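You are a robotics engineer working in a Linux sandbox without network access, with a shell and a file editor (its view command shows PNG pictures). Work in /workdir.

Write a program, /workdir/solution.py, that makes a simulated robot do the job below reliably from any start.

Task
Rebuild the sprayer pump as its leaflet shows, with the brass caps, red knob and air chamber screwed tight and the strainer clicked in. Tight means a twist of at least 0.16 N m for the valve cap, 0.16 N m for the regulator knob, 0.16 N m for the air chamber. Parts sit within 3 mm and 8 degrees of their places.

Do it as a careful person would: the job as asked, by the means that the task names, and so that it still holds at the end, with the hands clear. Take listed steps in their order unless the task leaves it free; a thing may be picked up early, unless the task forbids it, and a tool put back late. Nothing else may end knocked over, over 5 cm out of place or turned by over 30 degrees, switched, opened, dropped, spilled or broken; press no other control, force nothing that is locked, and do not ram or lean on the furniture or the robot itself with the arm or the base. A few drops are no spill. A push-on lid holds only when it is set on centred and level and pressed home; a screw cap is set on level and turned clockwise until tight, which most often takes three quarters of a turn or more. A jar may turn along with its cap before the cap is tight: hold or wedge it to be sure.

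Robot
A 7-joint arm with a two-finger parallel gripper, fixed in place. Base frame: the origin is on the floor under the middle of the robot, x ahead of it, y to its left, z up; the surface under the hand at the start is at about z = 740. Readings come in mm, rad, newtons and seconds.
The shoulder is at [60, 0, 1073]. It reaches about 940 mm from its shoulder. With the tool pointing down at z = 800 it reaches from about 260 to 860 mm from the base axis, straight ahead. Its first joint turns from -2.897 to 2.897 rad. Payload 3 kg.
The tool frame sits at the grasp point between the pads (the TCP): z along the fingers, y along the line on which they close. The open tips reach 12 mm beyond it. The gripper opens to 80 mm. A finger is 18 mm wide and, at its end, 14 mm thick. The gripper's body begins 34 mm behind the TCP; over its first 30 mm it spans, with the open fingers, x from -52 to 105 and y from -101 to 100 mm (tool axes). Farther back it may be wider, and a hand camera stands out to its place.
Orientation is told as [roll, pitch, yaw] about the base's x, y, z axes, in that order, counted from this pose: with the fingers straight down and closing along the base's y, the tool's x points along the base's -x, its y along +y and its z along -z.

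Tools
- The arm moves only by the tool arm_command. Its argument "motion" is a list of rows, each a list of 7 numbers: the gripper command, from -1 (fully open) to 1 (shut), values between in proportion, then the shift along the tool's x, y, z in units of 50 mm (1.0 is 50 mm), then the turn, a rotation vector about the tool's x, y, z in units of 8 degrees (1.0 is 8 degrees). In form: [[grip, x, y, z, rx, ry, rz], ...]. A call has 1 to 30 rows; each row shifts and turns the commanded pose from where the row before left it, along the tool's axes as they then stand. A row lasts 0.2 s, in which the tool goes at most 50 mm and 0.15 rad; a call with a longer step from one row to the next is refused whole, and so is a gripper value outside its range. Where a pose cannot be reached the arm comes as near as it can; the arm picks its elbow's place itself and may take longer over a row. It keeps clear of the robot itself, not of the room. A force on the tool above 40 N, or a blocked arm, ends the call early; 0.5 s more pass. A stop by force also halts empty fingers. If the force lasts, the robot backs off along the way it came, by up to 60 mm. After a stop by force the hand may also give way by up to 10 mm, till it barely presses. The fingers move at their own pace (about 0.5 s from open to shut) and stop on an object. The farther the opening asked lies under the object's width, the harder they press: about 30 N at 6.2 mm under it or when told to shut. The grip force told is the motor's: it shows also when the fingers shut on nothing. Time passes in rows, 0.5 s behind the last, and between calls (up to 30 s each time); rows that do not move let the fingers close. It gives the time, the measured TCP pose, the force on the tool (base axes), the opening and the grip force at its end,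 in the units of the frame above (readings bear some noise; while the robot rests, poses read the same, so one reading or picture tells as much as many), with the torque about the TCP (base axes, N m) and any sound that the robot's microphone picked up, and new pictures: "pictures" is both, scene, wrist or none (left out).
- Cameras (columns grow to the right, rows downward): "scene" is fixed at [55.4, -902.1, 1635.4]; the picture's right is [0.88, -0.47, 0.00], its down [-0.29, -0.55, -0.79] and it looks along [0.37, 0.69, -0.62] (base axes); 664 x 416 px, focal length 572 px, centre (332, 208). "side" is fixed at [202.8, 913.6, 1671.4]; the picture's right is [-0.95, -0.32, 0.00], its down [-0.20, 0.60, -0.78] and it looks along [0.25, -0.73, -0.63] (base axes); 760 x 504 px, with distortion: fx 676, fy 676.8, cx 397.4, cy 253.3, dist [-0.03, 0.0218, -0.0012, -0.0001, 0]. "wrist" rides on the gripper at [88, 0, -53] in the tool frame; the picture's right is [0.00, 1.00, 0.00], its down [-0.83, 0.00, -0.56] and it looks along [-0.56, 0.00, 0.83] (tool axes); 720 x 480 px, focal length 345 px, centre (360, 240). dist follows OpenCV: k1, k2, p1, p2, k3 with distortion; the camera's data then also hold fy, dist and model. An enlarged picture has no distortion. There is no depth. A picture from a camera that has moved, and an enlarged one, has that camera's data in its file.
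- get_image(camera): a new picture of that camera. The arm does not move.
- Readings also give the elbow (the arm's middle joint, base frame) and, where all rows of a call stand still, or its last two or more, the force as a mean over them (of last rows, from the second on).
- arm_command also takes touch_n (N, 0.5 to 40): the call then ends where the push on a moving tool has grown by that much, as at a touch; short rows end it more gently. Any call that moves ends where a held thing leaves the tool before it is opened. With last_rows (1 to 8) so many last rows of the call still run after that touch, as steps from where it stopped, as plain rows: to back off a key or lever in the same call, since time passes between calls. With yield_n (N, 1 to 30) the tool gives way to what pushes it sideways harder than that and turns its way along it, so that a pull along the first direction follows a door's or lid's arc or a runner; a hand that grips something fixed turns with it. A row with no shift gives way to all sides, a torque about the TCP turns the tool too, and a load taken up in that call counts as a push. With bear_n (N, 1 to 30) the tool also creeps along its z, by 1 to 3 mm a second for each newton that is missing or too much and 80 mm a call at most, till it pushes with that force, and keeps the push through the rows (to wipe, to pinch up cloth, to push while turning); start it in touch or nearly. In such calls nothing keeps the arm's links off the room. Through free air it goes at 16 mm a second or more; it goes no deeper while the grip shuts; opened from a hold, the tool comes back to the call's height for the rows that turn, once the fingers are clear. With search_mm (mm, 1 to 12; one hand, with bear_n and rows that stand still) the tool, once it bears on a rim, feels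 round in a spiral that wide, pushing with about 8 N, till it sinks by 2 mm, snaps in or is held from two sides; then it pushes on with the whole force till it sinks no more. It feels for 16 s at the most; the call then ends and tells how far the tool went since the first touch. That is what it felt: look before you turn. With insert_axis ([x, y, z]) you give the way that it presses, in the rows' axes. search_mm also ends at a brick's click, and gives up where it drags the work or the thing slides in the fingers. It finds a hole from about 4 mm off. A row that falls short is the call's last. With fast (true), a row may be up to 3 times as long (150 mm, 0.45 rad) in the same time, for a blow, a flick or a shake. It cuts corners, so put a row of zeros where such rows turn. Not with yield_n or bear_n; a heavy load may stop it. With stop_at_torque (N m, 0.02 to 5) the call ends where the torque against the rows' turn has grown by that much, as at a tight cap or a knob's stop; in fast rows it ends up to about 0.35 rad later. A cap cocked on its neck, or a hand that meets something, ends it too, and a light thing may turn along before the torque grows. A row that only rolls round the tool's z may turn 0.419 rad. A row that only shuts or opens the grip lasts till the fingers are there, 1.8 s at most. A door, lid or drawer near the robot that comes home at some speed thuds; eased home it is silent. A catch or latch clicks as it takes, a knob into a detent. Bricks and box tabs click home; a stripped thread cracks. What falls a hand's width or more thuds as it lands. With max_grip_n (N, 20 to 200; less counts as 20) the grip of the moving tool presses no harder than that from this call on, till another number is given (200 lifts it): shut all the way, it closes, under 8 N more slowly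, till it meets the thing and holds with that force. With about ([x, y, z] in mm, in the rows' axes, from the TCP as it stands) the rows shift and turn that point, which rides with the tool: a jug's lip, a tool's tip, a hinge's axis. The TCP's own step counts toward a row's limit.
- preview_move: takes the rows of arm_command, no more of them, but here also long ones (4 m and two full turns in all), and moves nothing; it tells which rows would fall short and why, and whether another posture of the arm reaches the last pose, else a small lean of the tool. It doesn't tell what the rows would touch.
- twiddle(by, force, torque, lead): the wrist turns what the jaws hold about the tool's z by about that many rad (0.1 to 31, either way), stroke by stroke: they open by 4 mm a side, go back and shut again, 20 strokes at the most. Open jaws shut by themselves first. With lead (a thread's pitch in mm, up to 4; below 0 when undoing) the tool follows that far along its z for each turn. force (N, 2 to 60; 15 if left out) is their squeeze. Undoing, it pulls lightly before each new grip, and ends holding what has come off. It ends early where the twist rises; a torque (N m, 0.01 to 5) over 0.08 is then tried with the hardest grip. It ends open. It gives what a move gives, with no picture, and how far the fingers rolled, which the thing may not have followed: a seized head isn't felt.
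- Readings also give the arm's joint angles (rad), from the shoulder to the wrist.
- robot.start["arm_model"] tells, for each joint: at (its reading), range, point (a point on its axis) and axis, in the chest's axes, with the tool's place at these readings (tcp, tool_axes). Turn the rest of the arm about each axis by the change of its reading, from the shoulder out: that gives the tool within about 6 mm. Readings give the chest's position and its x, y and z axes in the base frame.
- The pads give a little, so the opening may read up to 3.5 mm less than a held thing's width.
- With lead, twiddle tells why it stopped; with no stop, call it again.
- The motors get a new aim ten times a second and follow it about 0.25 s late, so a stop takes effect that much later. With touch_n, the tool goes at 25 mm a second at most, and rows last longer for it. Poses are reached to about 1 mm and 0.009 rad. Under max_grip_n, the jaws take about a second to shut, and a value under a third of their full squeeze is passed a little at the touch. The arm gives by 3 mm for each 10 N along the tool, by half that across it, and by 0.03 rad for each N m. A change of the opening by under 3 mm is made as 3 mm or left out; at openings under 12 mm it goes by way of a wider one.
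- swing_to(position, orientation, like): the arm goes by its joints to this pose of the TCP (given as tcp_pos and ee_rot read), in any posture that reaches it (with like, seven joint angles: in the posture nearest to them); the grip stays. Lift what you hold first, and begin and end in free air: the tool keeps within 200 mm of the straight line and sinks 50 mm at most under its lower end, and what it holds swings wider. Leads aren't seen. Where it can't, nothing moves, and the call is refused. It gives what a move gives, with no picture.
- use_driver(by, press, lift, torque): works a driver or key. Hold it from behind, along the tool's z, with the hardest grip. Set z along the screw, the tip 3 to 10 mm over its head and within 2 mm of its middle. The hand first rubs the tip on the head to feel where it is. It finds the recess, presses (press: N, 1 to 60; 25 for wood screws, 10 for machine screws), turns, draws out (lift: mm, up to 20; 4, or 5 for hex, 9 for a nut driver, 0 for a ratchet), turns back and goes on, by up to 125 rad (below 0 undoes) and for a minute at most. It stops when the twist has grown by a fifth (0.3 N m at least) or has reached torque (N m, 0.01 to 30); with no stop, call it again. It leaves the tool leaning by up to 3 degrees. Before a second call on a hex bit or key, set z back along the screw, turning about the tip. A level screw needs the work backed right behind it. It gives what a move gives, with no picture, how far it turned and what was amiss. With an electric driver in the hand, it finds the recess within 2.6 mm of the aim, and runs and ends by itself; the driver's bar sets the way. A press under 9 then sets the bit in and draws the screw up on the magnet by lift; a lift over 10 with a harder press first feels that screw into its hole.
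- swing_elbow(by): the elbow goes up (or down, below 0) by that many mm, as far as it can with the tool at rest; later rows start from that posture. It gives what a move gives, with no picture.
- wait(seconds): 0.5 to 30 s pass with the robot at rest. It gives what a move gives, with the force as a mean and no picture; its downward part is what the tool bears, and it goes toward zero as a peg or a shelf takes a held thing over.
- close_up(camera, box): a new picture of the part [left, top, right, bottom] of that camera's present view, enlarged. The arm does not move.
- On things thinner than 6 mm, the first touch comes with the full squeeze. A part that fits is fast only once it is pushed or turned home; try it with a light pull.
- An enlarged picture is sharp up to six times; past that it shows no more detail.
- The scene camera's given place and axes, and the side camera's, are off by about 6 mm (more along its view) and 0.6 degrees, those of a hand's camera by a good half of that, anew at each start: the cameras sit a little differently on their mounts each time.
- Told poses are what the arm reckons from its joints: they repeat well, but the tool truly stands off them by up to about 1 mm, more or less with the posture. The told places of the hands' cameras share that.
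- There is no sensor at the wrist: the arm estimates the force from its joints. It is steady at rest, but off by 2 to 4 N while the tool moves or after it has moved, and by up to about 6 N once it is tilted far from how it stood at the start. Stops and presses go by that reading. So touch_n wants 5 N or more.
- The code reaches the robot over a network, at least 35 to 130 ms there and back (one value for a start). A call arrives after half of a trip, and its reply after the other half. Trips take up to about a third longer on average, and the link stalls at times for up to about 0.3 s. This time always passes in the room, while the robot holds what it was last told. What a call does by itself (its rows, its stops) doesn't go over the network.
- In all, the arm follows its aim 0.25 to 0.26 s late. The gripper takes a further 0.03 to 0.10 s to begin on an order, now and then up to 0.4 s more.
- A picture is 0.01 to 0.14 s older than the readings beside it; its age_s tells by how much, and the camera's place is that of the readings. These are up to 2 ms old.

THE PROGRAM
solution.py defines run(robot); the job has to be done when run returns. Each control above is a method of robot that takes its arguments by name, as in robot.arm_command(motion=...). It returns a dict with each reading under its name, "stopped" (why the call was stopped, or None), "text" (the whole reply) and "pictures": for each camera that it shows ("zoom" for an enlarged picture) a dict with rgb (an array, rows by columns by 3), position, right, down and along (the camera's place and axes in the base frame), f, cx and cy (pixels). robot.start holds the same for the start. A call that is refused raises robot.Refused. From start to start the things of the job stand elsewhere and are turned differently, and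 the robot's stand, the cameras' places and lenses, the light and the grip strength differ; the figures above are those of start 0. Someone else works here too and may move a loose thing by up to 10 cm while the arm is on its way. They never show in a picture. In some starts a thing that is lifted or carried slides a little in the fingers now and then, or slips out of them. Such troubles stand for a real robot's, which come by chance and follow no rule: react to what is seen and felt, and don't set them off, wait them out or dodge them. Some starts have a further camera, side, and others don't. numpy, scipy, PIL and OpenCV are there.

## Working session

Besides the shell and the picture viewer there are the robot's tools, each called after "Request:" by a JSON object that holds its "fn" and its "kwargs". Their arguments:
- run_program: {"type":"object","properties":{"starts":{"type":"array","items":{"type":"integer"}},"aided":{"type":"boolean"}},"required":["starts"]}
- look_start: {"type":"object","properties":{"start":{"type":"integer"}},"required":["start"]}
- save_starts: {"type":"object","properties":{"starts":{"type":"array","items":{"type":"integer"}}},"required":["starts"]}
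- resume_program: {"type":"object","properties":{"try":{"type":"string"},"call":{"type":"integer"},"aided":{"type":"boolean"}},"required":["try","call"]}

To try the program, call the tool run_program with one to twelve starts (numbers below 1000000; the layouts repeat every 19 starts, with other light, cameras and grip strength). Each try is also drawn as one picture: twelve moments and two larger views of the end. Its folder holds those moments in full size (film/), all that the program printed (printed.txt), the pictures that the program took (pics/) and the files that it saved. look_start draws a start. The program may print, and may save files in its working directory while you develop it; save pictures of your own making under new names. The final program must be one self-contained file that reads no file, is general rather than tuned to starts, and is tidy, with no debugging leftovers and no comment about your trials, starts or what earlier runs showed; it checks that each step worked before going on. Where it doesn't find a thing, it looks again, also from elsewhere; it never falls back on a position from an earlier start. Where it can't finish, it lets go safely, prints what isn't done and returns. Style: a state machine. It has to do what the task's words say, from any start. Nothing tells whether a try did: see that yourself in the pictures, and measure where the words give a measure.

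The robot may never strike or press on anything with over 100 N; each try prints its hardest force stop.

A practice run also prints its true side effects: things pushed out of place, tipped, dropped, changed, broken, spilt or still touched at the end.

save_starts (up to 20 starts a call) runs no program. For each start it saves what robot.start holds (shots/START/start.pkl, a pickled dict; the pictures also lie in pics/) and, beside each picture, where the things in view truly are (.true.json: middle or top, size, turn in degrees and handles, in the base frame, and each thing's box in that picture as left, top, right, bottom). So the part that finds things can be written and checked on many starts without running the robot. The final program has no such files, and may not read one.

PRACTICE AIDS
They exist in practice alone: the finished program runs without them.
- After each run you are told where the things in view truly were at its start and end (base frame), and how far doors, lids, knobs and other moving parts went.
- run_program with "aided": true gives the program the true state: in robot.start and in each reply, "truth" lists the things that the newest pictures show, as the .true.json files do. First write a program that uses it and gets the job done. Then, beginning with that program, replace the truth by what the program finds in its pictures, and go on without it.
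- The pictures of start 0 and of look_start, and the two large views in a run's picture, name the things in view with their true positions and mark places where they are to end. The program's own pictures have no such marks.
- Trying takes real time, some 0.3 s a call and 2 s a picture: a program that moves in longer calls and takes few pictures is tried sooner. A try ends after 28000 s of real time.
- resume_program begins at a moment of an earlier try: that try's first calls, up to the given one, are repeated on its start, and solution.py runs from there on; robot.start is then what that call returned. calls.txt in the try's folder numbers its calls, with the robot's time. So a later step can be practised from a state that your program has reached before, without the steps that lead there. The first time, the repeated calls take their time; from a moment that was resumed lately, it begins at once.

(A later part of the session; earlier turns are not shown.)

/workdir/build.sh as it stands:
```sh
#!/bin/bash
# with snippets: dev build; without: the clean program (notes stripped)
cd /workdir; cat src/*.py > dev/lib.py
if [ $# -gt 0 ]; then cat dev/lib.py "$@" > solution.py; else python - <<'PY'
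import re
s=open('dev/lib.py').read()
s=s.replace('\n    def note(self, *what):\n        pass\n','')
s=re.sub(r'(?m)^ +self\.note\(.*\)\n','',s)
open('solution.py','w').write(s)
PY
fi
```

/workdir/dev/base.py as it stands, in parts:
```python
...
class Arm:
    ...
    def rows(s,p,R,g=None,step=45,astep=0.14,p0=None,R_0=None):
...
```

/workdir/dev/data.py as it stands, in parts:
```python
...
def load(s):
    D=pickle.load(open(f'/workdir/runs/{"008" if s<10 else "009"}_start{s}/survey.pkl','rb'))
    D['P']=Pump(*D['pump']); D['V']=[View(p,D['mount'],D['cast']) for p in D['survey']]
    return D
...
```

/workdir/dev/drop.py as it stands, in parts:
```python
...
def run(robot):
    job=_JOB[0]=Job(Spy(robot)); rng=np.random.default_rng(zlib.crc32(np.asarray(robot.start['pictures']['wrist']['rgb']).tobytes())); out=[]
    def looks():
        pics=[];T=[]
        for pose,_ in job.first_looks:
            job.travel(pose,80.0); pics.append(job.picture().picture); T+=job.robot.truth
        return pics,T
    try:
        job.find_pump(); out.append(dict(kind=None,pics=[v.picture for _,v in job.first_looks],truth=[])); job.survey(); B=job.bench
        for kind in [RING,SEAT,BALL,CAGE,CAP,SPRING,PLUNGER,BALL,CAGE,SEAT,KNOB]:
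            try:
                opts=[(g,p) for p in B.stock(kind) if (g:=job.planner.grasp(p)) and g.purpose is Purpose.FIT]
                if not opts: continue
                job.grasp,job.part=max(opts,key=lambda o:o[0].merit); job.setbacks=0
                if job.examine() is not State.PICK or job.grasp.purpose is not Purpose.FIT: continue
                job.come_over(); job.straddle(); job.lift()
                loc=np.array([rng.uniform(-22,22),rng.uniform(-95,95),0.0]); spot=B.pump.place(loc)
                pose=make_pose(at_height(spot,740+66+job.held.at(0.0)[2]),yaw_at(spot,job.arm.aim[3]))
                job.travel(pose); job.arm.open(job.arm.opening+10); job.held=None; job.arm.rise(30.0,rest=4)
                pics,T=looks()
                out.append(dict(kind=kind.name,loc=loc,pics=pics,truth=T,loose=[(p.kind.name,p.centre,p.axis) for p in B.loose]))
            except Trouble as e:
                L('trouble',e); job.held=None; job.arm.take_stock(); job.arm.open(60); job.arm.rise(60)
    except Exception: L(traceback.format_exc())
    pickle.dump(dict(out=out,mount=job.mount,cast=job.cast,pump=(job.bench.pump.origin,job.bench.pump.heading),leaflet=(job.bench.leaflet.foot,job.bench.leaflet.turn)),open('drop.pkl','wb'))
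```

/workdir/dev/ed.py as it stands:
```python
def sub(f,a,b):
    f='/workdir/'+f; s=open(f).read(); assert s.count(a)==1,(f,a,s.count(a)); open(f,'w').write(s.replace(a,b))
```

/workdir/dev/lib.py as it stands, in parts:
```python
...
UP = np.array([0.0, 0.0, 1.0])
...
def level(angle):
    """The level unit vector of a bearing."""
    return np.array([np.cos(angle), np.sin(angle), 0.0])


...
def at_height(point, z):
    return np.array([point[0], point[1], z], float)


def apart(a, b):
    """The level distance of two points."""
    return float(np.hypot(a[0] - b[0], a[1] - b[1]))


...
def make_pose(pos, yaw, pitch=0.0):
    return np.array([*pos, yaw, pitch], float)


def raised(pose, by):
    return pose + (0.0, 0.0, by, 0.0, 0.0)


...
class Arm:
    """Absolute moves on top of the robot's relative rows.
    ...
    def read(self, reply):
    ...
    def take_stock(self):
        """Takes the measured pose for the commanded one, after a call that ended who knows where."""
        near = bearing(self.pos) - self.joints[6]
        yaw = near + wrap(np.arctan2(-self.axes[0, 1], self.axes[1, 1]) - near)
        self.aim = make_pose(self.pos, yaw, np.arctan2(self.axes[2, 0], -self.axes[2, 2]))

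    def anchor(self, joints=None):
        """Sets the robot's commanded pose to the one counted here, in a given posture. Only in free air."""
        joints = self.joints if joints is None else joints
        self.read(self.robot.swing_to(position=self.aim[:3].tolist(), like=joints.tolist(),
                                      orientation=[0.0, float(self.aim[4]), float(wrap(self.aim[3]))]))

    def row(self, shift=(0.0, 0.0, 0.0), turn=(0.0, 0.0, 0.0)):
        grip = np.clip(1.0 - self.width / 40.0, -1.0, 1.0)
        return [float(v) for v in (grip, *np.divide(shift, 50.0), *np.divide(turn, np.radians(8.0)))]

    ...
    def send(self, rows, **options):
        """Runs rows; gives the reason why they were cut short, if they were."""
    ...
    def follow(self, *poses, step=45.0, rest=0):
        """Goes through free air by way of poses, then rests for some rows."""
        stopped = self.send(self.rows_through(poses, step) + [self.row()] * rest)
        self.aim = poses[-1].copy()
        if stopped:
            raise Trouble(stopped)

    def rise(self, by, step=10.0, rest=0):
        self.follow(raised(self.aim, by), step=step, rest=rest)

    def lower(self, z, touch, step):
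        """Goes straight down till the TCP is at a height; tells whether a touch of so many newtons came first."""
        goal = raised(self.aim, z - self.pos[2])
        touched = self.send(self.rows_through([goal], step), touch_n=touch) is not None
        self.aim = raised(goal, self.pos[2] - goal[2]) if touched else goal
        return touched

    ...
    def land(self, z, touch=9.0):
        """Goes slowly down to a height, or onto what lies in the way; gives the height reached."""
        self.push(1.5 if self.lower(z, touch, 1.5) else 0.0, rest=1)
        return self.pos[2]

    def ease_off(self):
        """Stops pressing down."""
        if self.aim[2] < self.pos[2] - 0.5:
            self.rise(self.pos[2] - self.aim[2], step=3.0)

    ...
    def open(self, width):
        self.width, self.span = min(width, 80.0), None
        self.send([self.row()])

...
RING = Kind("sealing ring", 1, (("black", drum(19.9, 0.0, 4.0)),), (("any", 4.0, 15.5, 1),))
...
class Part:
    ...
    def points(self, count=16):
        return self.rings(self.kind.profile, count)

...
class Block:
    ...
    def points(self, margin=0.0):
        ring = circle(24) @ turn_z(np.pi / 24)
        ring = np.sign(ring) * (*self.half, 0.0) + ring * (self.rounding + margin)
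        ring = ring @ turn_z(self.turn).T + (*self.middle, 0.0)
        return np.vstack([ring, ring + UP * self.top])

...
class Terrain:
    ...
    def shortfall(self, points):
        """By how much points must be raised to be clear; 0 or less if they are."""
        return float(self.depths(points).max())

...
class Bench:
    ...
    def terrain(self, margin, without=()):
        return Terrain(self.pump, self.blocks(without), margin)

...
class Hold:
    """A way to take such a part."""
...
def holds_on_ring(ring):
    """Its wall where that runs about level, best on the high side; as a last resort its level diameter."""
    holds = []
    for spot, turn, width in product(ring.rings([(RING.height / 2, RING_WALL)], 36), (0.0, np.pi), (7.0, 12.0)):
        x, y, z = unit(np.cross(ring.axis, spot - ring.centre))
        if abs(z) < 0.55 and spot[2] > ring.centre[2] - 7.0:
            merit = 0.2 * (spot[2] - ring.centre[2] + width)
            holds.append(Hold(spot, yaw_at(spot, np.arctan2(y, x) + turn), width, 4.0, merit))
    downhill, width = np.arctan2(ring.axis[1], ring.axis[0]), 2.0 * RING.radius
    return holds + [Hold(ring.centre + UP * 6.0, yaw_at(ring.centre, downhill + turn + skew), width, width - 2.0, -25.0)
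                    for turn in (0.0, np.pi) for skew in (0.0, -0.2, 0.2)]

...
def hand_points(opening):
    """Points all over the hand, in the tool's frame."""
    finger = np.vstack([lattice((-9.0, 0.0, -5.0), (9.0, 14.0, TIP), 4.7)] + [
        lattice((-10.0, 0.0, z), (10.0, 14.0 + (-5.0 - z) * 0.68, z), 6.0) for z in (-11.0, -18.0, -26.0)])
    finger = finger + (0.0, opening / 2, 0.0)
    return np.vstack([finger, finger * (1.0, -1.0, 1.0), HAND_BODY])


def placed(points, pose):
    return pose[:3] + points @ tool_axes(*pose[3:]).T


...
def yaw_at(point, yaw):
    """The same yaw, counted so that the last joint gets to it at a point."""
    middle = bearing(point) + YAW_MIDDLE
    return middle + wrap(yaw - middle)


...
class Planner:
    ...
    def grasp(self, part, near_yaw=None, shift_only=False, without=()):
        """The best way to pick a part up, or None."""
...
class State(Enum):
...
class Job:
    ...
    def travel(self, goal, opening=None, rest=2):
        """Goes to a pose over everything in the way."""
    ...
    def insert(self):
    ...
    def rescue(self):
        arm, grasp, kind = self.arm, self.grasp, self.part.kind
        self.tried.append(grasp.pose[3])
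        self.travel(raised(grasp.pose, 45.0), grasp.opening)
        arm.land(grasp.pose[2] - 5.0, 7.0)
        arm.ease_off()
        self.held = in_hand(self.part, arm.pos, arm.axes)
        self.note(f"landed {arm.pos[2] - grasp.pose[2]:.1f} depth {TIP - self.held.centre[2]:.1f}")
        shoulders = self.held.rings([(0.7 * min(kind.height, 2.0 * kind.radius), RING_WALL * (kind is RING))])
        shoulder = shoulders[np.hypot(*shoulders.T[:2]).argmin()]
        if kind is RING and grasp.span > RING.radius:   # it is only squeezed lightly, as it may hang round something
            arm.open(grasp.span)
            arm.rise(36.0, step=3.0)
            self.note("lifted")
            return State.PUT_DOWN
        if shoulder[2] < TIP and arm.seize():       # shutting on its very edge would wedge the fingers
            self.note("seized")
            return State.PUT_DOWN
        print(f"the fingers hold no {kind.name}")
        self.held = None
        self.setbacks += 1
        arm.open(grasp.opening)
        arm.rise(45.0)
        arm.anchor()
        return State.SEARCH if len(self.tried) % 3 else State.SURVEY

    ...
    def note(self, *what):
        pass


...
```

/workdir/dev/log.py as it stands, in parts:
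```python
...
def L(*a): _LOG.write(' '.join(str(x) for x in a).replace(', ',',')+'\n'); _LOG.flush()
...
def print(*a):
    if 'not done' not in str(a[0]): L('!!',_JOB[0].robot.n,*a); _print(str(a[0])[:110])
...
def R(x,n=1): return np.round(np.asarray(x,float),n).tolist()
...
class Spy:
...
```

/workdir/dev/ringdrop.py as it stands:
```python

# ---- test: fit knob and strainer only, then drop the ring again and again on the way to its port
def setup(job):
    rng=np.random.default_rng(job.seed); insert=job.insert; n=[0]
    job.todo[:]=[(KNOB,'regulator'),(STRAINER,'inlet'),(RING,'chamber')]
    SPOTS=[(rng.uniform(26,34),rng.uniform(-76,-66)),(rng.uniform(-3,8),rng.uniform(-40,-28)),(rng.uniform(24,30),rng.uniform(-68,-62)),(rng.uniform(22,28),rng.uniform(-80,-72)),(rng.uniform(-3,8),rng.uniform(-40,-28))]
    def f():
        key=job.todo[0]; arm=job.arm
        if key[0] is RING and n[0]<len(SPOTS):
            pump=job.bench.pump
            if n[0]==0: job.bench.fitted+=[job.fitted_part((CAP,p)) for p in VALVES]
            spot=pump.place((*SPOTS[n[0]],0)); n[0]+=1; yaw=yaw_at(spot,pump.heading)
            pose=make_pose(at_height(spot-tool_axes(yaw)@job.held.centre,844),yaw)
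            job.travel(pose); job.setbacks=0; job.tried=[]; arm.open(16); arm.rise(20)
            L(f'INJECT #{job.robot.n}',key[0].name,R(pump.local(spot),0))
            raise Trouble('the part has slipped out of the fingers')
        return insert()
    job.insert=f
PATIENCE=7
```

```bash
cd /workdir && for s in 96 97 100; do echo == $s; grep -E ' ring|force|END|^!!' runs/046_start$s/log.txt | grep -v 'check\| over \|not at its\|ringfit\| pre \|slipped' | sed 's/\.0\([],]\)/\1/g' | cut -c1-100 | head -44; done
```

```text
== 96
INJECT #182 sealing ring [29,-72,0]
409s #200 ring search (862,[24,-72,47]) truth[([29,-71,55],37)]
409s #200 ring plan at[29,-71,60] y-0.3 p0.0 w38 o52
430s #205 ring landed -5.1 depth 12.1 z795.5 o51.8 F[-2,-0,-1]
!! 207 rescue: stopped in row 12: the held thing left the tool; the commanded pose is now the measur
460s #224 ring search (551,[30,-69,47]) truth[([32,-72,55],32)]
460s #224 ring plan at[32,-72,60] y-0.2 p0.0 w38 o52
488s #229 ring landed -6.0 depth 13.0 z794.4 o51.8 F[-0,0,-0]
!! 231 rescue: stopped in row 11: the held thing left the tool; the commanded pose is now the measur
517s #248 ring search (587,[26,-70,47]) truth[([30,-71,54],45)]
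517s #248 ring plan at[30,-72,59] y-0.4 p0.0 w38 o52
539s #253 ring landed -6.1 depth 13.1 z792.9 o51.8 F[-1,1,1]
!! 255 rescue: stopped in row 7: the held thing left the tool; the commanded pose is now the measure
562s #269 ring search (482,[25,-80,44]) truth[([31,-77,55],35)]
562s #269 ring plan at[31,-76,61] y0.7 p0.0 w38 o52
587s #274 ring landed -5.5 depth 12.5 z796.3 o51.8 F[0,0,-1]
!! 276 rescue: stopped in row 10: the held thing left the tool; the commanded pose is now the measur
611s #290 ring search (852,[35,-76,41]) truth[([32,-76,54],43)]
611s #290 ring plan at[33,-76,59] y1.2 p0.0 w38 o52
636s #295 ring landed -6.1 depth 13.1 z793.1 o51.8 F[-0,-0,0]
!! 297 rescue: stopped in row 11: the held thing left the tool; the commanded pose is now the measur
662s #311 ring search (857,[36,-76,40]) truth[([32,-75,54],43)]
662s #311 ring plan at[32,-76,60] y1.1 p0.0 w38 o52
687s #316 ring landed -5.9 depth 12.9 z794.8 o51.8 F[-2,0,-1]
!! 318 rescue: stopped in row 12: the held thing left the tool; the commanded pose is now the measur
712s #332 ring search (778,[36,-76,46]) truth[([34,-76,54],43)]
712s #332 ring plan at[34,-76,59] y-1.4 p0.0 w38 o52
734s #337 ring landed -5.8 depth 12.8 z793.7 o51.8 F[1,0,-1]
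!! 339 rescue: stopped in row 6: the held thing left the tool; the commanded pose is now the measure
END 1
== 97
!! 38 the regulator knob seems to have been moved
!! 42 the regulator knob is not where it was
INJECT #190 sealing ring [27,-70,0]
398s #207 ring search (472,[24,-68,45]) truth[([30,-74,54],43)]
398s #207 ring plan at[30,-73,61] y0.3 p0.0 w38 o52
421s #212 ring landed -5.6 depth 12.6 z795.9 o52.0 F[-1,1,-0]
425s #214 ring lifted z831.4 o38.4 F[-1,2,-2]
430s #218 ring down o38.4 fit[0.7,0.6] 0.05 sh0.83 co0.35 truth([-0.6,0.5,5.7],37)
INJECT #243 sealing ring [8,-31,0]
502s #267 ring search (1177,[7,-28,24]) truth[([3,-31,23],0)]
502s #267 ring plan at[2,-46,36] y-0.2 p-0.1 w4 o17
534s #273 ring landed -1.9 depth 0.4 z774.2 o17.2 F[-0,2,3]
538s #276 ring seized z793.5 o6.0 F[-0,2,-1]
544s #280 ring down o6.0 fit[-2.8,-2] 0.43 sh0.75 co0.54 truth([-5.6,0.1,-0.1],4)
INJECT #308 sealing ring [25,-67,0]
606s #325 ring search (701,[27,-68,47]) truth[([30,-71,54],44)]
606s #325 ring plan at[31,-71,57] y-0.1 p0.0 w38 o52
629s #330 ring landed -6.0 depth 13.0 z791.5 o52.0 F[-1,2,2]
!! 332 rescue: stopped in row 6: the held thing left the tool; the commanded pose is now the measure
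658s #349 ring search (849,[27,-70,49]) truth[([31,-70,55],42)]
658s #349 ring plan at[31,-70,60] y-0.7 p0.0 w38 o52
682s #354 ring landed -6.4 depth 13.4 z793.5 o52.0 F[0,3,1]
!! 356 rescue: stopped in row 11: the held thing left the tool; the commanded pose is now the measur
711s #373 ring search (869,[28,-67,48]) truth[([32,-69,54],43)]
711s #373 ring plan at[32,-68,60] y-1.1 p0.0 w38 o52
733s #378 ring landed -6.2 depth 13.2 z793.8 o52.0 F[1,2,2]
738s #380 ring lifted z830.0 o37.2 F[0,2,-2]
743s #384 ring down o37.2 fit[0,0] 0.00 sh0.85 co0.10 truthNone
773s #402 ring search (706,[32,-67,50]) truth[]
773s #402 ring plan at[34,-71,60] y-0.7 p0.0 w38 o52
804s #407 ring landed -5.9 depth 12.9 z794.0 o52.0 F[2,1,1]
!! 409 rescue: stopped in row 12: the held thing left the tool; the commanded pose is now the measur
829s #423 ring search (759,[36,-75,43]) truth[([38,-73,54],43)]
829s #423 ring plan at[37,-73,58] y-0.1 p0.0 w38 o52
851s #428 ring landed -5.7 depth 12.7 z792.7 o52.0 F[0,2,1]
!! 430 rescue: stopped in row 9: the held thing left the tool; the commanded pose is now the measure
875s #444 ring search (953,[45,-81,40]) truth[([38,-74,66],43)]
875s #444 ring plan at[54,-88,28] y-0.6 p0.5 w38 o52
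895s #449 ring landed -5.3 depth 7.6 z763.2 o52.0 F[1,3,2]
899s #451 ring lifted z798.7 o38.0 F[1,3,0]
905s #455 ring down o38.0 fit[0,0] 0.00 sh0.85 co0.10 truthNone
933s #472 ring search (662,[39,-73,46]) truth[([37,-74,54],43)]
933s #472 ring plan at[37,-74,58] y-0.5 p0.0 w38 o52
954s #477 ring landed -5.0 depth 12.0 z793.2 o52.0 F[-1,1,1]
== 100
INJECT #181 sealing ring [28,-75,0]
412s #199 ring search (519,[24,-70,46]) truth[([29,-74,54],42)]
412s #199 ring plan at[30,-73,61] y0.2 p0.0 w38 o52
434s #205 ring landed -5.3 depth 12.3 z795.4 o51.9 F[4,-0,-2]
!! 207 rescue: stopped in row 11: the held thing left the tool; the commanded pose is now the measur
462s #224 ring search (485,[24,-69,46]) truth[([29,-74,54],43)]
462s #224 ring plan at[30,-73,61] y0.6 p0.0 w38 o52
486s #229 ring landed -6.1 depth 13.1 z795.2 o51.7 F[3,-0,-0]
!! 231 rescue: stopped in row 12: the held thing left the tool; the commanded pose is now the measur
514s #248 ring search (646,[33,-70,51]) truth[([32,-72,55],20)]
514s #248 ring plan at[32,-72,62] y-0.2 p0.0 w38 o52
545s #253 ring landed -5.6 depth 12.6 z796.7 o51.9 F[2,0,-3]
!! 255 rescue: stopped in row 11: the held thing left the tool; the commanded pose is now the measur
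568s #269 ring search (676,[35,-65,49]) truth[([34,-68,55],41)]
568s #269 ring plan at[35,-67,62] y-1.6 p0.0 w38 o52
588s #274 ring landed -5.9 depth 12.9 z795.7 o51.9 F[3,1,-4]
!! 276 rescue: stopped in row 10: the held thing left the tool; the commanded pose is now the measur
614s #290 ring search (541,[37,-67,46]) truth[([36,-69,54],43)]
614s #290 ring plan at[36,-68,62] y1.1 p0.0 w38 o52
640s #295 ring landed -5.9 depth 12.9 z795.8 o52.1 F[2,-2,-2]
!! 297 rescue: stopped in row 7: the held thing left the tool; the commanded pose is now the measure
665s #311 ring search (828,[37,-76,41]) truth[([37,-73,54],44)]
665s #311 ring plan at[38,-73,57] y-0.3 p0.0 w38 o52
687s #316 ring landed -5.4 depth 12.4 z791.8 o52.1 F[1,1,-1]
!! 318 rescue: stopped in row 12: the held thing left the tool; the commanded pose is now the measur
711s #332 ring search (828,[37,-76,41]) truth[([37,-73,54],44)]
711s #332 ring plan at[37,-73,57] y-0.3 p0.0 w38 o52
732s #337 ring landed -5.5 depth 12.5 z791.7 o51.7 F[1,0,-2]
!! 339 rescue: stopped in row 12: the held thing left the tool; the commanded pose is now the measur
END 1
```

```bash
cd /workdir && for s in 96 97 100; do for n in $(grep -E 'ring landed' runs/046_start$s/log.txt | awk '{print substr($2,2)}'); do awk -v a=$((n+1)) -v b=$((n+2)) '$1==a{printf "%s %s %s -> ",$1,$7,$8} $1==b{print $7,$8,$5}' runs/046_start$s/trace.txt; done; done
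```

```text
206 o38.7 g9.3 -> o36.8 g0.2 [693.5,-180.8,830.9]
230 o38.7 g16.6 -> o28.8 g4.0 [696.5,-181.9,827.2]
254 o38.1 g42.4 -> o38.1 g0.1 [694.5,-181.0,812.9]
275 o38.7 g16.2 -> o36.8 g0.5 [695.1,-186.5,823.7]
296 o38.7 g8.7 -> o36.8 g0.1 [697.3,-186.4,824.2]
317 o38.7 g5.4 -> o37.8 g1.8 [696.0,-185.6,830.2]
338 o38.7 g8.1 -> o37.4 g0.1 [697.6,-187.2,808.8]
213 o39.2 g3.7 -> o38.4 g0.4 [694.6,-132.8,831.4]
274 o6.4 g20.5 -> o6.4 g20.8 [665.0,-105.6,774.1]
331 o38.4 g2.8 -> o36.4 g19.9 [694.1,-130.1,804.5]
355 o39.2 g2.9 -> o38.0 g0.0 [695.1,-130.2,826.3]
379 o38.8 g2.8 -> o37.2 g0.0 [696.0,-128.0,830.0]
408 o39.2 g3.7 -> o28.8 g0.9 [697.5,-131.1,827.9]
429 o38.4 g3.2 -> o37.2 g22.5 [701.8,-132.9,818.4]
450 o38.4 g1.2 -> o38.0 g0.0 [718.1,-147.9,798.7]
478 o39.6 g3.2 -> o38.0 g0.0 [701.2,-133.7,815.1]
499 o39.6 g3.2 -> o38.0 g0.0 [701.7,-133.6,817.2]
206 o38.9 g8.8 -> o37.6 g2.3 [695.5,-283.0,826.1]
230 o38.6 g4.0 -> o37.8 g0.3 [695.5,-282.7,832.0]
254 o38.6 g16.0 -> o37.0 g0.3 [698.1,-280.8,827.6]
275 o38.6 g8.1 -> o37.0 g0.1 [700.6,-276.8,822.9]
296 o38.6 g5.1 -> o38.0 g0.1 [702.0,-278.1,816.5]
317 o39.3 g11.7 -> o37.0 g2.5 [702.8,-282.8,827.2]
338 o39.5 g7.8 -> o36.8 g0.4 [702.6,-282.8,827.5]
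```

```bash
cd /workdir && cat dev/res.py | head -20; sed -n 198,203p runs/046_start96/calls.txt | cut -c1-160; grep -E '^20[1-5] ' runs/046_start96/trace.txt | cut -c1-150; python - <<'E'
import pickle
D=pickle.load(open('/workdir/runs/046_start96/rec.pkl','rb')); print(D['pump'])
E
```

```text
# resume snippet: rebuilds robot.start, finds the pump, then CHECKs the port where a seat is wedged
def run(robot):
    import glob
    rep=robot.wait(seconds=0.5)
    st=pickle.load(open('/workdir/shots/0/start.pkl','rb'))
    robot.arm_command(motion=[[-0.5,0,0,-0.5,0,0,0]]*6)
    rep=robot.arm_command(motion=[[-1,0,0,0,0,0,0]]*2,pictures='both')
    spy=Spy(robot); spy.start={**st,**robot.start,**rep}
    job=_JOB[0]=Job(spy); job.setbacks=3
    def choose():
        if getattr(job,'once',0): return State.LEAVE
        job.once=1
        job.hover((-10.0,0.0,290.0),0.0,0.3); job.picture()
        T=[t for t in spy.truth if t['name']=='valve seat' and t['centre'][2]>772]
        L('wedged',T)
        port=min(PORTS,key=lambda p:apart(job.bench.pump.rim(p),T[0]['centre']))
        job.todo=[(SEAT,port)]; job.part=job.fitted_part(); return State.CHECK
    job.choose=choose; job.survey=lambda: State.CHOOSE
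    try: job.run()
    except Exception: L(traceback.format_exc()); _print(traceback.format_exc()[-400:])
198 407.6 s arm_command
199 408.8 s arm_command
200 408.9 s get_image
201 420.1 s arm_command
202 421.3 s arm_command
203 427.9 s arm_command
201 420.1 arm_command [] [692.7,-181.0,849.1] [-0.002,0.0,-0.305] o51.8 g0.1 F[-0.6,0.4,-0.2] T[-0.19,-0.18,-0.02] j[-0.05,0.63,-0.25,1.78,0.21,0.75,-
202 421.3 arm_command [] [692.6,-180.7,845.0] [-0.002,0.0,-0.307] o51.8 g0.1 F[0.6,0.6,1.4] T[-0.13,0.1,0.03] j[-0.05,0.64,-0.24,1.78,0.21,0.75,-0.1]
203 427.9 arm_command ['touch_n'] [693.1,-181.0,799.9] [-0.002,0.0,-0.307] o51.8 g0.1 F[-0.8,-0.2,0.0] T[-0.07,-0.14,-0.05] j[-0.07,0.73,-0.22,1.76,0.
204 429.2 arm_command ['touch_n'] [693.0,-180.9,795.4] [-0.002,0.0,-0.307] o51.8 g0.0 F[-1.6,-0.1,-0.9] T[-0.09,-0.12,-0.06] j[-0.08,0.74,-0.22,1.76,0
205 430.2 arm_command [] [693.0,-180.8,795.5] [-0.002,0.0,-0.307] o51.8 g0.1 F[-1.5,-0.1,-1.0] T[-0.1,-0.12,-0.06] j[-0.07,0.74,-0.22,1.76,0.23,0.67,-
(array([ 664.05241775, -110.17291914,  740.37961313]), np.float64(-0.0010130547431858351))
```

```bash
cd /workdir && cat > dev/ringx.py <<'E'

def run(robot):
    spy=Spy(robot); spy.start=robot.wait(seconds=0.5); arm=Arm(spy); S=np.array([698.0,-182.2,0])
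    def ring():
        arm.follow(make_pose(at_height(arm.aim,880),arm.aim[3])); arm.width=60; arm.follow(make_pose((650,-182,900),0.0),rest=1); arm.anchor()
        spy.get_image(camera='scene'); T=[t for t in spy.truth if t['name']=='sealing ring']
        if not T: spy.get_image(camera='wrist'); T=[t for t in spy.truth if t['name']=='sealing ring']
        return np.array(T[0]['centre']),T[0]['tilt']
    def A(c,yaw):
        arm.follow(make_pose(at_height(c,850),yaw),rest=1); arm.follow(make_pose(c+UP*3,yaw),step=15,rest=1)
        arm.open(38.5); L(' o',arm.opening); arm.rise(40,step=20); L(' o',arm.opening); arm.open(0)
    def B(c,yaw):
        arm.follow(make_pose(at_height(c,850),yaw),rest=1); arm.follow(make_pose(c+UP*3,yaw),step=15,rest=1)
        arm.open(38.5); L(' o',arm.opening); rows=[]
        for w,dz in ((38.5,8),(38.5,8),(34,4),(30,4),(26,4),(23,8),(23,8)): arm.width=w; rows.append(arm.row((0,0,-dz)))
        L(' ',arm.send(rows),arm.opening); arm.take_stock(); arm.open(0)
    def C(c,yaw):
        p=at_height(S-level(yaw)*2,740+59+12)
        arm.follow(make_pose(at_height(p,850),yaw),rest=1); arm.follow(make_pose(p,yaw),step=15,rest=1)
        arm.width=21; arm.send([arm.row()]*3,max_grip_n=20); arm.send([arm.row()],max_grip_n=200); L(' o',arm.opening,arm.reply['gripper_force'],arm.force); arm.rise(36,step=6); L(' o',arm.opening); arm.open(0)
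    for i in range(12):
        c,t=ring(); L('ring',R(c-(664,-110.2,740)),t)
        if apart(c,S)<12:
            v=(A,B,C)[i%3]; yaw=yaw_at(c,np.arctan2(*(c-S)[1::-1])); yaw=min((yaw,yaw_at(c,yaw+np.pi)),key=abs) if v is not C else yaw
            arm.width=52
            try:
                v(c,yaw); L(v.__name__,'end opening',arm.opening)
                if arm.opening>8:
                    arm.follow(make_pose(at_height(arm.aim,860),yaw)); arm.follow(make_pose((600,-300,860),0.0)); arm.lower(765,6.0,8.0); arm.open(55)
            except Trouble as e: L(v.__name__,str(e)[:50]); arm.take_stock(); arm.open(55)
            c,t=ring()
        if apart(c,S)>=12:
            if c[2]>744 or apart(c,(664,-110))<130: L('elsewhere',R(c-(664,-110.2,740)),t); break
            p=make_pose(at_height(c+(0,16.3,0),790),0.0); arm.width=19; arm.follow(raised(p,90),p,rest=1); arm.lower(756,9,6); arm.land(750.5,6.0); arm.ease_off(); arm.open(0)
            arm.rise(100); arm.follow(make_pose((693,-182+16.3,846),0.0),rest=2); arm.open(16)
E
./build.sh dev/log.py dev/ringx.py
```

```text
(no output)
```

Request:
{"fn": "resume_program", "kwargs": {"try": "046_start96", "call": 202, "aided": true}}

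```text
start 96: the program ran to its end; ended at 509 s after 71 calls; force stops 0; side effects: none; picture: runs/047_start96/film.png
truly, at the start (base frame, mm): valve seat middle [771.0, -71.0, 744.0], turned -114.0 degrees; valve ball middle [563.0, -47.0, 748.0], turned -172.0 degrees; valve seat middle [419.0, 44.0, 744.0], turned 174.0 degrees; valve ball middle [589.0, 7.0, 748.0], turned -68.0 degrees; valve seat middle [530.0, 81.0, 744.0], turned -44.0 degrees; valve ball middle [751.0, 95.0, 748.0], turned -59.0 degrees; valve seat middle [542.0, 6.0, 744.0], turned -37.0 degrees; valve ball middle [790.0, 38.0, 748.0], turned -165.0 degrees; valve cage middle [855.0, 155.0, 751.0], turned -94.0 degrees; valve cage middle [474.0, 114.0, 751.0], turned 44.0 degrees; valve cage middle [680.0, 287.0, 751.0], turned 35.0 degrees; regulator plunger middle [572.0, 182.0, 754.0], turned -167.0 degrees; regulator spring middle [505.0, 237.0, 751.0], turned 53.0 degrees; sealing ring middle [680.0, -285.0, 757.0], turned -90.0 degrees; valve cap middle [509.0, -466.0, 751.0], turned 65.0 degrees; valve cap middle [543.0, -124.0, 751.0], turned -45.0 degrees
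truly, at the end (base frame, mm): valve seat middle [771.0, -71.0, 744.0], turned -114.0 degrees; valve ball middle [563.0, -47.0, 748.0], turned -172.0 degrees; valve seat middle [419.0, 44.0, 744.0], turned 174.0 degrees; valve ball middle [589.0, 7.0, 748.0], turned -68.0 degrees; valve seat middle [530.0, 81.0, 744.0], turned -44.0 degrees; valve ball middle [751.0, 95.0, 748.0], turned -59.0 degrees; valve seat middle [542.0, 6.0, 744.0], turned -37.0 degrees; valve ball middle [790.0, 38.0, 748.0], turned -165.0 degrees; valve cage middle [855.0, 155.0, 751.0], turned -94.0 degrees; valve cage middle [474.0, 114.0, 751.0], turned 44.0 degrees; valve cage middle [680.0, 287.0, 751.0], turned 35.0 degrees; regulator plunger middle [572.0, 182.0, 754.0], turned -167.0 degrees; regulator spring middle [505.0, 237.0, 751.0], turned 53.0 degrees; sealing ring middle [601.0, -300.0, 768.0], turned -124.0 degrees; valve cap middle [509.0, -466.0, 751.0], turned 65.0 degrees; valve cap middle [543.0, -124.0, 751.0], turned -45.0 degrees
```

```bash
cd /workdir && d=$(ls -d runs/047*); cut -c1-110 $d/log.txt | head -70
```

```text
ring [29.0,-70.8,55.0] 37
 o 38.7
 o 38.7
A end opening 0.0
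ring [30.0,-71.8,54.0] 44
 o 39.0
  #21 arm_command stopped in row 7: the held thing left the tool; the commanded pose is now the measured one {
  stopped in row 7: the held thing left the tool; the commanded pose is now the measured one 22.7
B end opening 0.0
ring [31.0,-73.8,54.0] 44
 o 20.8 0.8 [-0.3  -0.23  4.63]
 o 20.8
C end opening 0.0
ring [30.0,-74.8,55.0] 35
 o 39.0
  #48 arm_command stopped in row 2: the held thing left the tool; the commanded pose is now the measured one {
A stopped in row 2: the held thing left the tool; th
ring [31.0,-74.8,54.0] 44
 o 38.7
  #61 arm_command None {'heard': 'pop'}
  None 37.4
B end opening 37.4
elsewhere [-63.0,-189.8,28.0] 47
```

```bash
cd /workdir && python - <<'E'
import sys; sys.path.insert(0,'dev')
from ed import sub
sub('src/70_job.py','''        if kind is RING and grasp.span > RING.radius:   # it is only squeezed lightly, as it may hang round something
            arm.open(grasp.span)
            arm.rise(36.0, step=3.0)
            self.note("lifted")
            return State.PUT_DOWN
''','')
sub('src/70_job.py',"shoulders[np.hypot(*shoulders.T[:2]).argmin()]","shoulders[np.linalg.norm(shoulders * (3.0, 1.0, 0.0), axis=1).argmin()]")
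sub('src/55_stray.py','''Hold(ring.centre + UP * 6.0, yaw_at(ring.centre, downhill + turn + skew), width, width - 2.0, -25.0)''','''Hold(ring.centre, yaw_at(ring.centre, downhill + turn + skew), width, 0.2 * width, -12.0)''')
s=open('dev/ringdrop.py').read()
a=s.index('    SPOTS='); b=s.index('    def f()')
s=s[:a]+'''    SPOTS=[(rng.uniform(15,30),rng.uniform(-34,-24)),(rng.uniform(-10,5),rng.uniform(-120,-108)),(rng.uniform(55,66),rng.uniform(-42,-25)),(rng.uniform(30,50),rng.uniform(-118,-104)),(rng.uniform(24,44),rng.uniform(-22,-12)),(rng.uniform(-3,8),rng.uniform(-40,-28)),(rng.uniform(-3,3),rng.uniform(-90,-70))]
'''+s[b:]
s=s.replace("job.travel(pose); job.setbacks=0","job.travel(pose); arm.rise(-max(0,-job.bench.terrain(2.0).shortfall(placed(np.vstack([hand_points(18),job.held.points()]),pose)))); job.setbacks=0").replace("arm.rise(20)","arm.rise(60)").replace("yaw=yaw_at(spot,pump.heading)","yaw=yaw_at(spot,pump.heading-1.57)")
open('dev/ringdrop.py','w').write(s)
E
./build.sh dev/log.py dev/ringdrop.py; awk 'length>120' dev/lib.py
```

```text
(no output)
```

Request:
{"fn": "run_program", "kwargs": {"starts": [96,97,100], "aided": true}}

```text
start 96: the program ran to its end; ended at 1287 s after 643 calls; force stops 0; side effects: none; picture: runs/048_start96/film.png
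truly, at the start (base frame, mm): valve seat middle [771.0, -71.0, 744.0], turned -114.0 degrees; valve ball middle [563.0, -47.0, 748.0], turned -172.0 degrees; valve seat middle [419.0, 44.0, 744.0], turned 174.0 degrees; valve ball middle [589.0, 7.0, 748.0], turned -68.0 degrees; valve seat middle [530.0, 81.0, 744.0], turned -44.0 degrees; valve ball middle [751.0, 95.0, 748.0], turned -59.0 degrees; valve seat middle [542.0, 6.0, 744.0], turned -37.0 degrees; valve ball middle [790.0, 38.0, 748.0], turned -165.0 degrees; valve cage middle [855.0, 155.0, 751.0], turned -94.0 degrees; valve cage middle [474.0, 114.0, 751.0], turned 44.0 degrees; valve cage middle [680.0, 287.0, 751.0], turned 35.0 degrees; regulator plunger middle [572.0, 182.0, 754.0], turned -167.0 degrees; regulator spring middle [505.0, 237.0, 751.0], turned 53.0 degrees; sealing ring middle [680.0, -285.0, 757.0], turned -90.0 degrees; valve cap middle [509.0, -466.0, 751.0], turned 65.0 degrees; valve cap middle [543.0, -124.0, 751.0], turned -45.0 degrees
truly, at the end (base frame, mm): valve seat middle [771.0, -71.0, 744.0], turned -114.0 degrees; valve ball middle [563.0, -47.0, 748.0], turned -172.0 degrees; valve seat middle [419.0, 44.0, 744.0], turned 174.0 degrees; valve ball middle [589.0, 7.0, 748.0], turned -68.0 degrees; valve seat middle [530.0, 81.0, 744.0], turned -44.0 degrees; valve ball middle [751.0, 95.0, 748.0], turned -59.0 degrees; valve seat middle [542.0, 6.0, 744.0], turned -37.0 degrees; valve ball middle [790.0, 38.0, 748.0], turned -165.0 degrees; valve cage middle [855.0, 155.0, 751.0], turned -94.0 degrees; valve cage middle [474.0, 114.0, 751.0], turned 44.0 degrees; valve cage middle [680.0, 287.0, 751.0], turned 35.0 degrees; regulator plunger middle [572.0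, 182.0, 754.0], turned -167.0 degrees; regulator spring middle [505.0, 237.0, 751.0], turned 53.0 degrees; sealing ring middle [667.0, -147.0, 763.0], turned -177.0 degrees; valve cap middle [509.0, -466.0, 751.0], turned 65.0 degrees; valve cap middle [543.0, -124.0, 751.0], turned -45.0 degrees
insert: the part has slipped out of the fingers
the sealing ring is not at its port
insert: the part has slipped out of the fingers
no sealing ring seems within reach
no sealing ring seems within reach
no sealing ring seems within reach
insert: the part has slipped out of the fingers
the sealing ring is not at its port
insert: the part has slipped out of the fingers
no sealing ring seems within reach
no sealing ring seems within reach
no sealing ring seems within reach
insert: the part has slipped out of the fingers
the sealing ring is not home
insert: the part has slipped out of the fingers
the sealing ring is not at its port
the fingers hold no sealing ring
the fingers hold no sealing ring
the fingers hold no sealing ring
the sealing ring is not where it was
the fingers hold no sealing ring
the fingers hold no sealing ring

start 97: the program ran to its end; ended at 1237 s after 648 calls; force stops 0; side effects: none; picture: runs/048_start97/film.png
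truly, at the start (base frame, mm): valve seat middle [721.0, 135.0, 744.0], turned 44.0 degrees; valve ball middle [674.0, 290.0, 748.0], turned -156.0 degrees; valve seat middle [446.0, 274.0, 744.0], turned 29.0 degrees; valve ball middle [596.0, 79.0, 748.0], turned -104.0 degrees; valve seat middle [784.0, -187.0, 744.0], turned 1.0 degrees; valve ball middle [789.0, 137.0, 748.0], turned -64.0 degrees; valve seat middle [781.0, 14.0, 744.0], turned -69.0 degrees; valve ball middle [510.0, -112.0, 748.0], turned -174.0 degrees; valve cage middle [794.0, 84.0, 751.0], turned -11.0 degrees; valve cage middle [523.0, 37.0, 751.0], turned -146.0 degrees; valve cage middle [750.0, 218.0, 751.0], turned -66.0 degrees; regulator plunger middle [469.0, -38.0, 754.0], turned -124.0 degrees; regulator spring middle [729.0, 342.0, 751.0], turned -114.0 degrees; sealing ring middle [680.0, -235.0, 757.0], turned -90.0 degrees; valve cap middle [539.0, -29.0, 751.0], turned -73.0 degrees; valve cap middle [578.0, -242.0, 751.0], turned 147.0 degrees
truly, at the end (base frame, mm): valve seat middle [721.0, 135.0, 744.0], turned 44.0 degrees; valve ball middle [674.0, 290.0, 748.0], turned -156.0 degrees; valve seat middle [446.0, 274.0, 744.0], turned 29.0 degrees; valve ball middle [596.0, 79.0, 748.0], turned -104.0 degrees; valve seat middle [784.0, -187.0, 744.0], turned 1.0 degrees; valve ball middle [789.0, 137.0, 748.0], turned -64.0 degrees; valve seat middle [781.0, 14.0, 744.0], turned -69.0 degrees; valve ball middle [510.0, -112.0, 748.0], turned -174.0 degrees; valve cage middle [794.0, 84.0, 751.0], turned -11.0 degrees; valve cage middle [523.0, 37.0, 751.0], turned -146.0 degrees; valve cage middle [750.0, 218.0, 751.0], turned -66.0 degrees; regulator plunger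 middle [469.0, -38.0, 754.0], turned -124.0 degrees; regulator spring middle [729.0, 342.0, 751.0], turned -114.0 degrees; sealing ring middle [605.0, -242.0, 754.0], turned 67.0 degrees; valve cap middle [539.0, -29.0, 751.0], turned -73.0 degrees; valve cap middle [578.0, -242.0, 751.0], turned 147.0 degrees
insert: the part has slipped out of the fingers
insert: the part has slipped out of the fingers
the sealing ring is not at its port
insert: the part has slipped out of the fingers
no sealing ring seems within reach
no sealing ring seems within reach
no sealing ring seems within reach
insert: the part has slipped out of the fingers
no sealing ring seems within reach
the sealing ring is not where it was
the fingers hold no sealing ring
the sealing ring is not where it was
the sealing ring is not where it was
choose: no sealing ring is in sight

start 100: the program ran to its end; ended at 1293 s after 671 calls; force stops 0; side effects: none; picture: runs/048_start100/film.png
truly, at the start (base frame, mm): valve seat middle [780.0, -282.0, 744.0], turned -59.0 degrees; valve ball middle [763.0, 67.0, 748.0], turned 72.0 degrees; valve seat middle [723.0, 21.0, 744.0], turned 82.0 degrees; valve ball middle [606.0, 179.0, 748.0], turned 167.0 degrees; valve seat middle [568.0, -332.0, 744.0], turned 83.0 degrees; valve ball middle [779.0, -102.0, 748.0], turned -4.0 degrees; valve seat middle [539.0, -108.0, 744.0], turned -130.0 degrees; valve ball middle [735.0, -360.0, 748.0], turned -168.0 degrees; valve cage middle [803.0, 179.0, 751.0], turned -177.0 degrees; valve cage middle [793.0, -230.0, 751.0], turned 64.0 degrees; valve cage middle [863.0, 76.0, 751.0], turned 132.0 degrees; regulator plunger middle [785.0, -161.0, 754.0], turned 134.0 degrees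; regulator spring middle [931.0, 146.0, 751.0], turned 134.0 degrees; sealing ring middle [680.0, -385.0, 757.0], turned -90.0 degrees; valve cap middle [455.0, -397.0, 751.0], turned -150.0 degrees; valve cap middle [477.0, -230.0, 751.0], turned 87.0 degrees
truly, at the end (base frame, mm): valve seat middle [780.0, -282.0, 744.0], turned -59.0 degrees; valve ball middle [763.0, 67.0, 748.0], turned 72.0 degrees; valve seat middle [723.0, 21.0, 744.0], turned 82.0 degrees; valve ball middle [606.0, 179.0, 748.0], turned 167.0 degrees; valve seat middle [568.0, -332.0, 744.0], turned 83.0 degrees; valve ball middle [779.0, -102.0, 748.0], turned -4.0 degrees; valve seat middle [539.0, -108.0, 744.0], turned -130.0 degrees; valve ball middle [735.0, -360.0, 748.0], turned -168.0 degrees; valve cage middle [803.0, 179.0, 751.0], turned -177.0 degrees; valve cage middle [793.0, -230.0, 751.0], turned 64.0 degrees; valve cage middle [863.0, 76.0, 751.0], turned 132.0 degrees; regulator plunger middle [785.0, -161.0, 754.0], turned 134.0 degrees; regulator spring middle [931.0, 146.0, 751.0], turned 134.0 degrees; sealing ring middle [725.0, -245.0, 756.0], turned 15.0 degrees; valve cap middle [455.0, -397.0, 751.0], turned -150.0 degrees; valve cap middle [477.0, -230.0, 751.0], turned 87.0 degrees
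insert: the part has slipped out of the fingers
insert: the part has slipped out of the fingers
no sealing ring seems within reach
no sealing ring seems within reach
no sealing ring seems within reach
insert: the part has slipped out of the fingers
the fingers hold no sealing ring
the fingers hold no sealing ring
the sealing ring is not where it was
the sealing ring is not where it was
choose: no sealing ring is in sight
```

```bash
cd /workdir && for s in 96 97 100; do echo == $s; grep -E ' ring|force|END|^!!' runs/048_start$s/log.txt | grep -v 'check\| over \| down \|not at its\|ringfit\| pre \|slipped' | sed 's/\.0\([],]\)/\1/g' | cut -c1-100 | head -40; done
```

```text
== 96
INJECT #175 sealing ring [21,-30,0]
400s #199 ring search (1095,[17,-36,25]) truth[([14,-34,28],16)]
400s #199 ring plan at[30,-36,44] y1.4 p0.1 w4 o17
430s #205 ring landed -3.4 depth -2.2 z781.3 o17.6 F[4,-1,2]
435s #208 ring seized z800.2 o5.8 F[-1,-0,0]
INJECT #238 sealing ring [-2,-118,0]
!! 244 no sealing ring seems within reach
!! 248 no sealing ring seems within reach
!! 251 no sealing ring seems within reach
530s #262 ring search (1807,[-5,-121,7]) truth[([-2,-119,7],14)]
530s #262 ring plan at[14,-123,14] y-1.6 p0.1 w4 o17
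554s #267 ring landed 2.8 depth 1.1 z757.1 o17.0 F[1,-1,0]
559s #270 ring seized z776.1 o6.1 F[-0,0,-0]
INJECT #299 sealing ring [63,-27,0]
635s #323 ring search (1343,[69,-24,10]) truth[([70,-25,13],35)]
635s #323 ring plan at[73,-24,20] y-0.0 p0.4 w8 o52
656s #328 ring landed -5.5 depth 8.9 z755.0 o51.8 F[0,-1,2]
662s #331 ring seized z774.1 o17.0 F[-0,0,-0]
INJECT #363 sealing ring [33,-114,0]
!! 369 no sealing ring seems within reach
!! 373 no sealing ring seems within reach
!! 376 no sealing ring seems within reach
755s #387 ring search (1562,[21,-120,7]) truth[([25,-117,7],15)]
755s #387 ring plan at[9,-119,19] y-1.6 p0.2 w4 o20
782s #393 ring landed -2.6 depth 1.5 z757.1 o20.2 F[0,-0,0]
787s #396 ring seized z776.8 o6.1 F[1,0,-1]
INJECT #425 sealing ring [27,-16,0]
!! 435 the sealing ring is not home
863s #449 ring search (1065,[23,-13,33]) truth[([24,-10,40],48)]
863s #449 ring plan at[29,-1,63] y-0.7 p0.0 w4 o20
886s #455 ring landed -4.0 depth -7.9 z798.8 o19.5 F[-1,1,3]
891s #458 ring seized z817.6 o5.1 F[-1,-0,-1]
INJECT #487 sealing ring [3,-38,0]
968s #511 ring search (704,[5,-38,21]) truth[([2,-37,23],0)]
968s #511 ring plan at[3,-55,36] y-0.3 p-0.1 w4 o17
1000s #517 ring landed 0.6 depth -1.8 z776.7 o17.0 F[-1,-1,2]
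!! 517 the fingers hold no sealing ring
1021s #531 ring search (745,[5,-37,21]) truth[([3,-37,23],0)]
1021s #531 ring plan at[0,-53,36] y0.0 p0.3 w4 o17
1050s #536 ring landed 9.3 depth -9.0 z785.9 o17.0 F[-0,0,1]
== 97
INJECT #221 sealing ring [17,-28,0]
454s #245 ring search (1297,[13,-25,27]) truth[([13,-26,31],24)]
454s #245 ring plan at[27,-31,45] y1.5 p0.0 w4 o17
481s #251 ring landed -2.4 depth 0.7 z783.0 o17.2 F[-1,2,4]
486s #254 ring seized z803.1 o5.2 F[-1,1,-1]
INJECT #284 sealing ring [4,-111,0]
!! 290 no sealing ring seems within reach
!! 294 no sealing ring seems within reach
!! 297 no sealing ring seems within reach
575s #308 ring search (1572,[0,-117,8]) truth[([4,-114,8],17)]
575s #308 ring plan at[20,-119,18] y-1.6 p0.4 w4 o20
599s #314 ring landed -1.5 depth 2.0 z756.5 o20.4 F[1,1,2]
604s #317 ring seized z775.7 o6.4 F[0,2,-1]
INJECT #348 sealing ring [58,-39,0]
!! 354 no sealing ring seems within reach
!! 400 the sealing ring is not where it was
767s #414 ring search (1318,[70,-41,10]) truth[([71,-41,12],33)]
767s #414 ring plan at[80,-27,18] y-0.4 p0.5 w4 o20
791s #420 ring landed -1.1 depth 6.5 z756.9 o20.0 F[2,3,2]
!! 422 the fingers hold no sealing ring
816s #436 ring search (1336,[77,-41,4]) truth[([75,-41,6],11)]
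816s #436 ring plan at[77,-57,15] y0.0 p0.2 w4 o20
845s #442 ring landed -1.2 depth 4.8 z754.0 o20.0 F[0,2,2]
850s #445 ring seized z773.9 o6.0 F[1,2,-1]
883s #466 ring search None truth[([-59,-182,14],42)]
!! 551 the sealing ring is not where it was
!! 597 the sealing ring is not where it was
1160s #608 ring search None truth[([-59,-182,14],42)]
!! 646 choose: no sealing ring is in sight
END 1
== 100
INJECT #189 sealing ring [18,-33,0]
413s #206 ring search (1221,[18,-31,28]) truth[([15,-30,31],25)]
413s #206 ring plan at[31,-32,46] y1.5 p0.1 w4 o24
439s #211 ring landed -5.4 depth 3.5 z780.4 o24.4 F[2,0,-4]
444s #214 ring seized z799.2 o6.1 F[1,1,-3]
INJECT #245 sealing ring [-10,-119,0]
!! 251 no sealing ring seems within reach
!! 255 no sealing ring seems within reach
!! 258 no sealing ring seems within reach
532s #269 ring search (1839,[1,-120,8]) truth[([2,-117,7],15)]
532s #269 ring plan at[20,-122,18] y-1.6 p0.4 w4 o20
556s #275 ring landed -2.4 depth 2.4 z755.9 o20.4 F[1,2,-2]
562s #278 ring seized z775.5 o5.9 F[1,1,-2]
INJECT #307 sealing ring [61,-35,0]
628s #324 ring search (1915,[59,-35,13]) truth[([60,-35,16],50)]
628s #324 ring plan at[72,-35,27] y-0.0 p0.3 w8 o44
650s #330 ring landed -2.9 depth 1.5 z764.0 o43.9 F[1,-0,-3]
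!! 330 the fingers hold no sealing ring
671s #344 ring search (1907,[59,-35,13]) truth[([60,-35,16],50)]
671s #344 ring plan at[72,-35,27] y-0.0 p0.3 w8 o44
691s #350 ring landed -3.0 depth 1.6 z764.3 o43.9 F[2,0,-3]
!! 350 the fingers hold no sealing ring
711s #364 ring search (1889,[59,-35,13]) truth[([60,-35,16],50)]
711s #364 ring plan NONE
!! 406 the sealing ring is not where it was
!! 577 the sealing ring is not where it was
1130s #588 ring search (1866,[59,-34,13]) truth[([60,-35,16],50)]
1130s #588 ring plan NONE
!! 669 choose: no sealing ring is in sight
END 1
```

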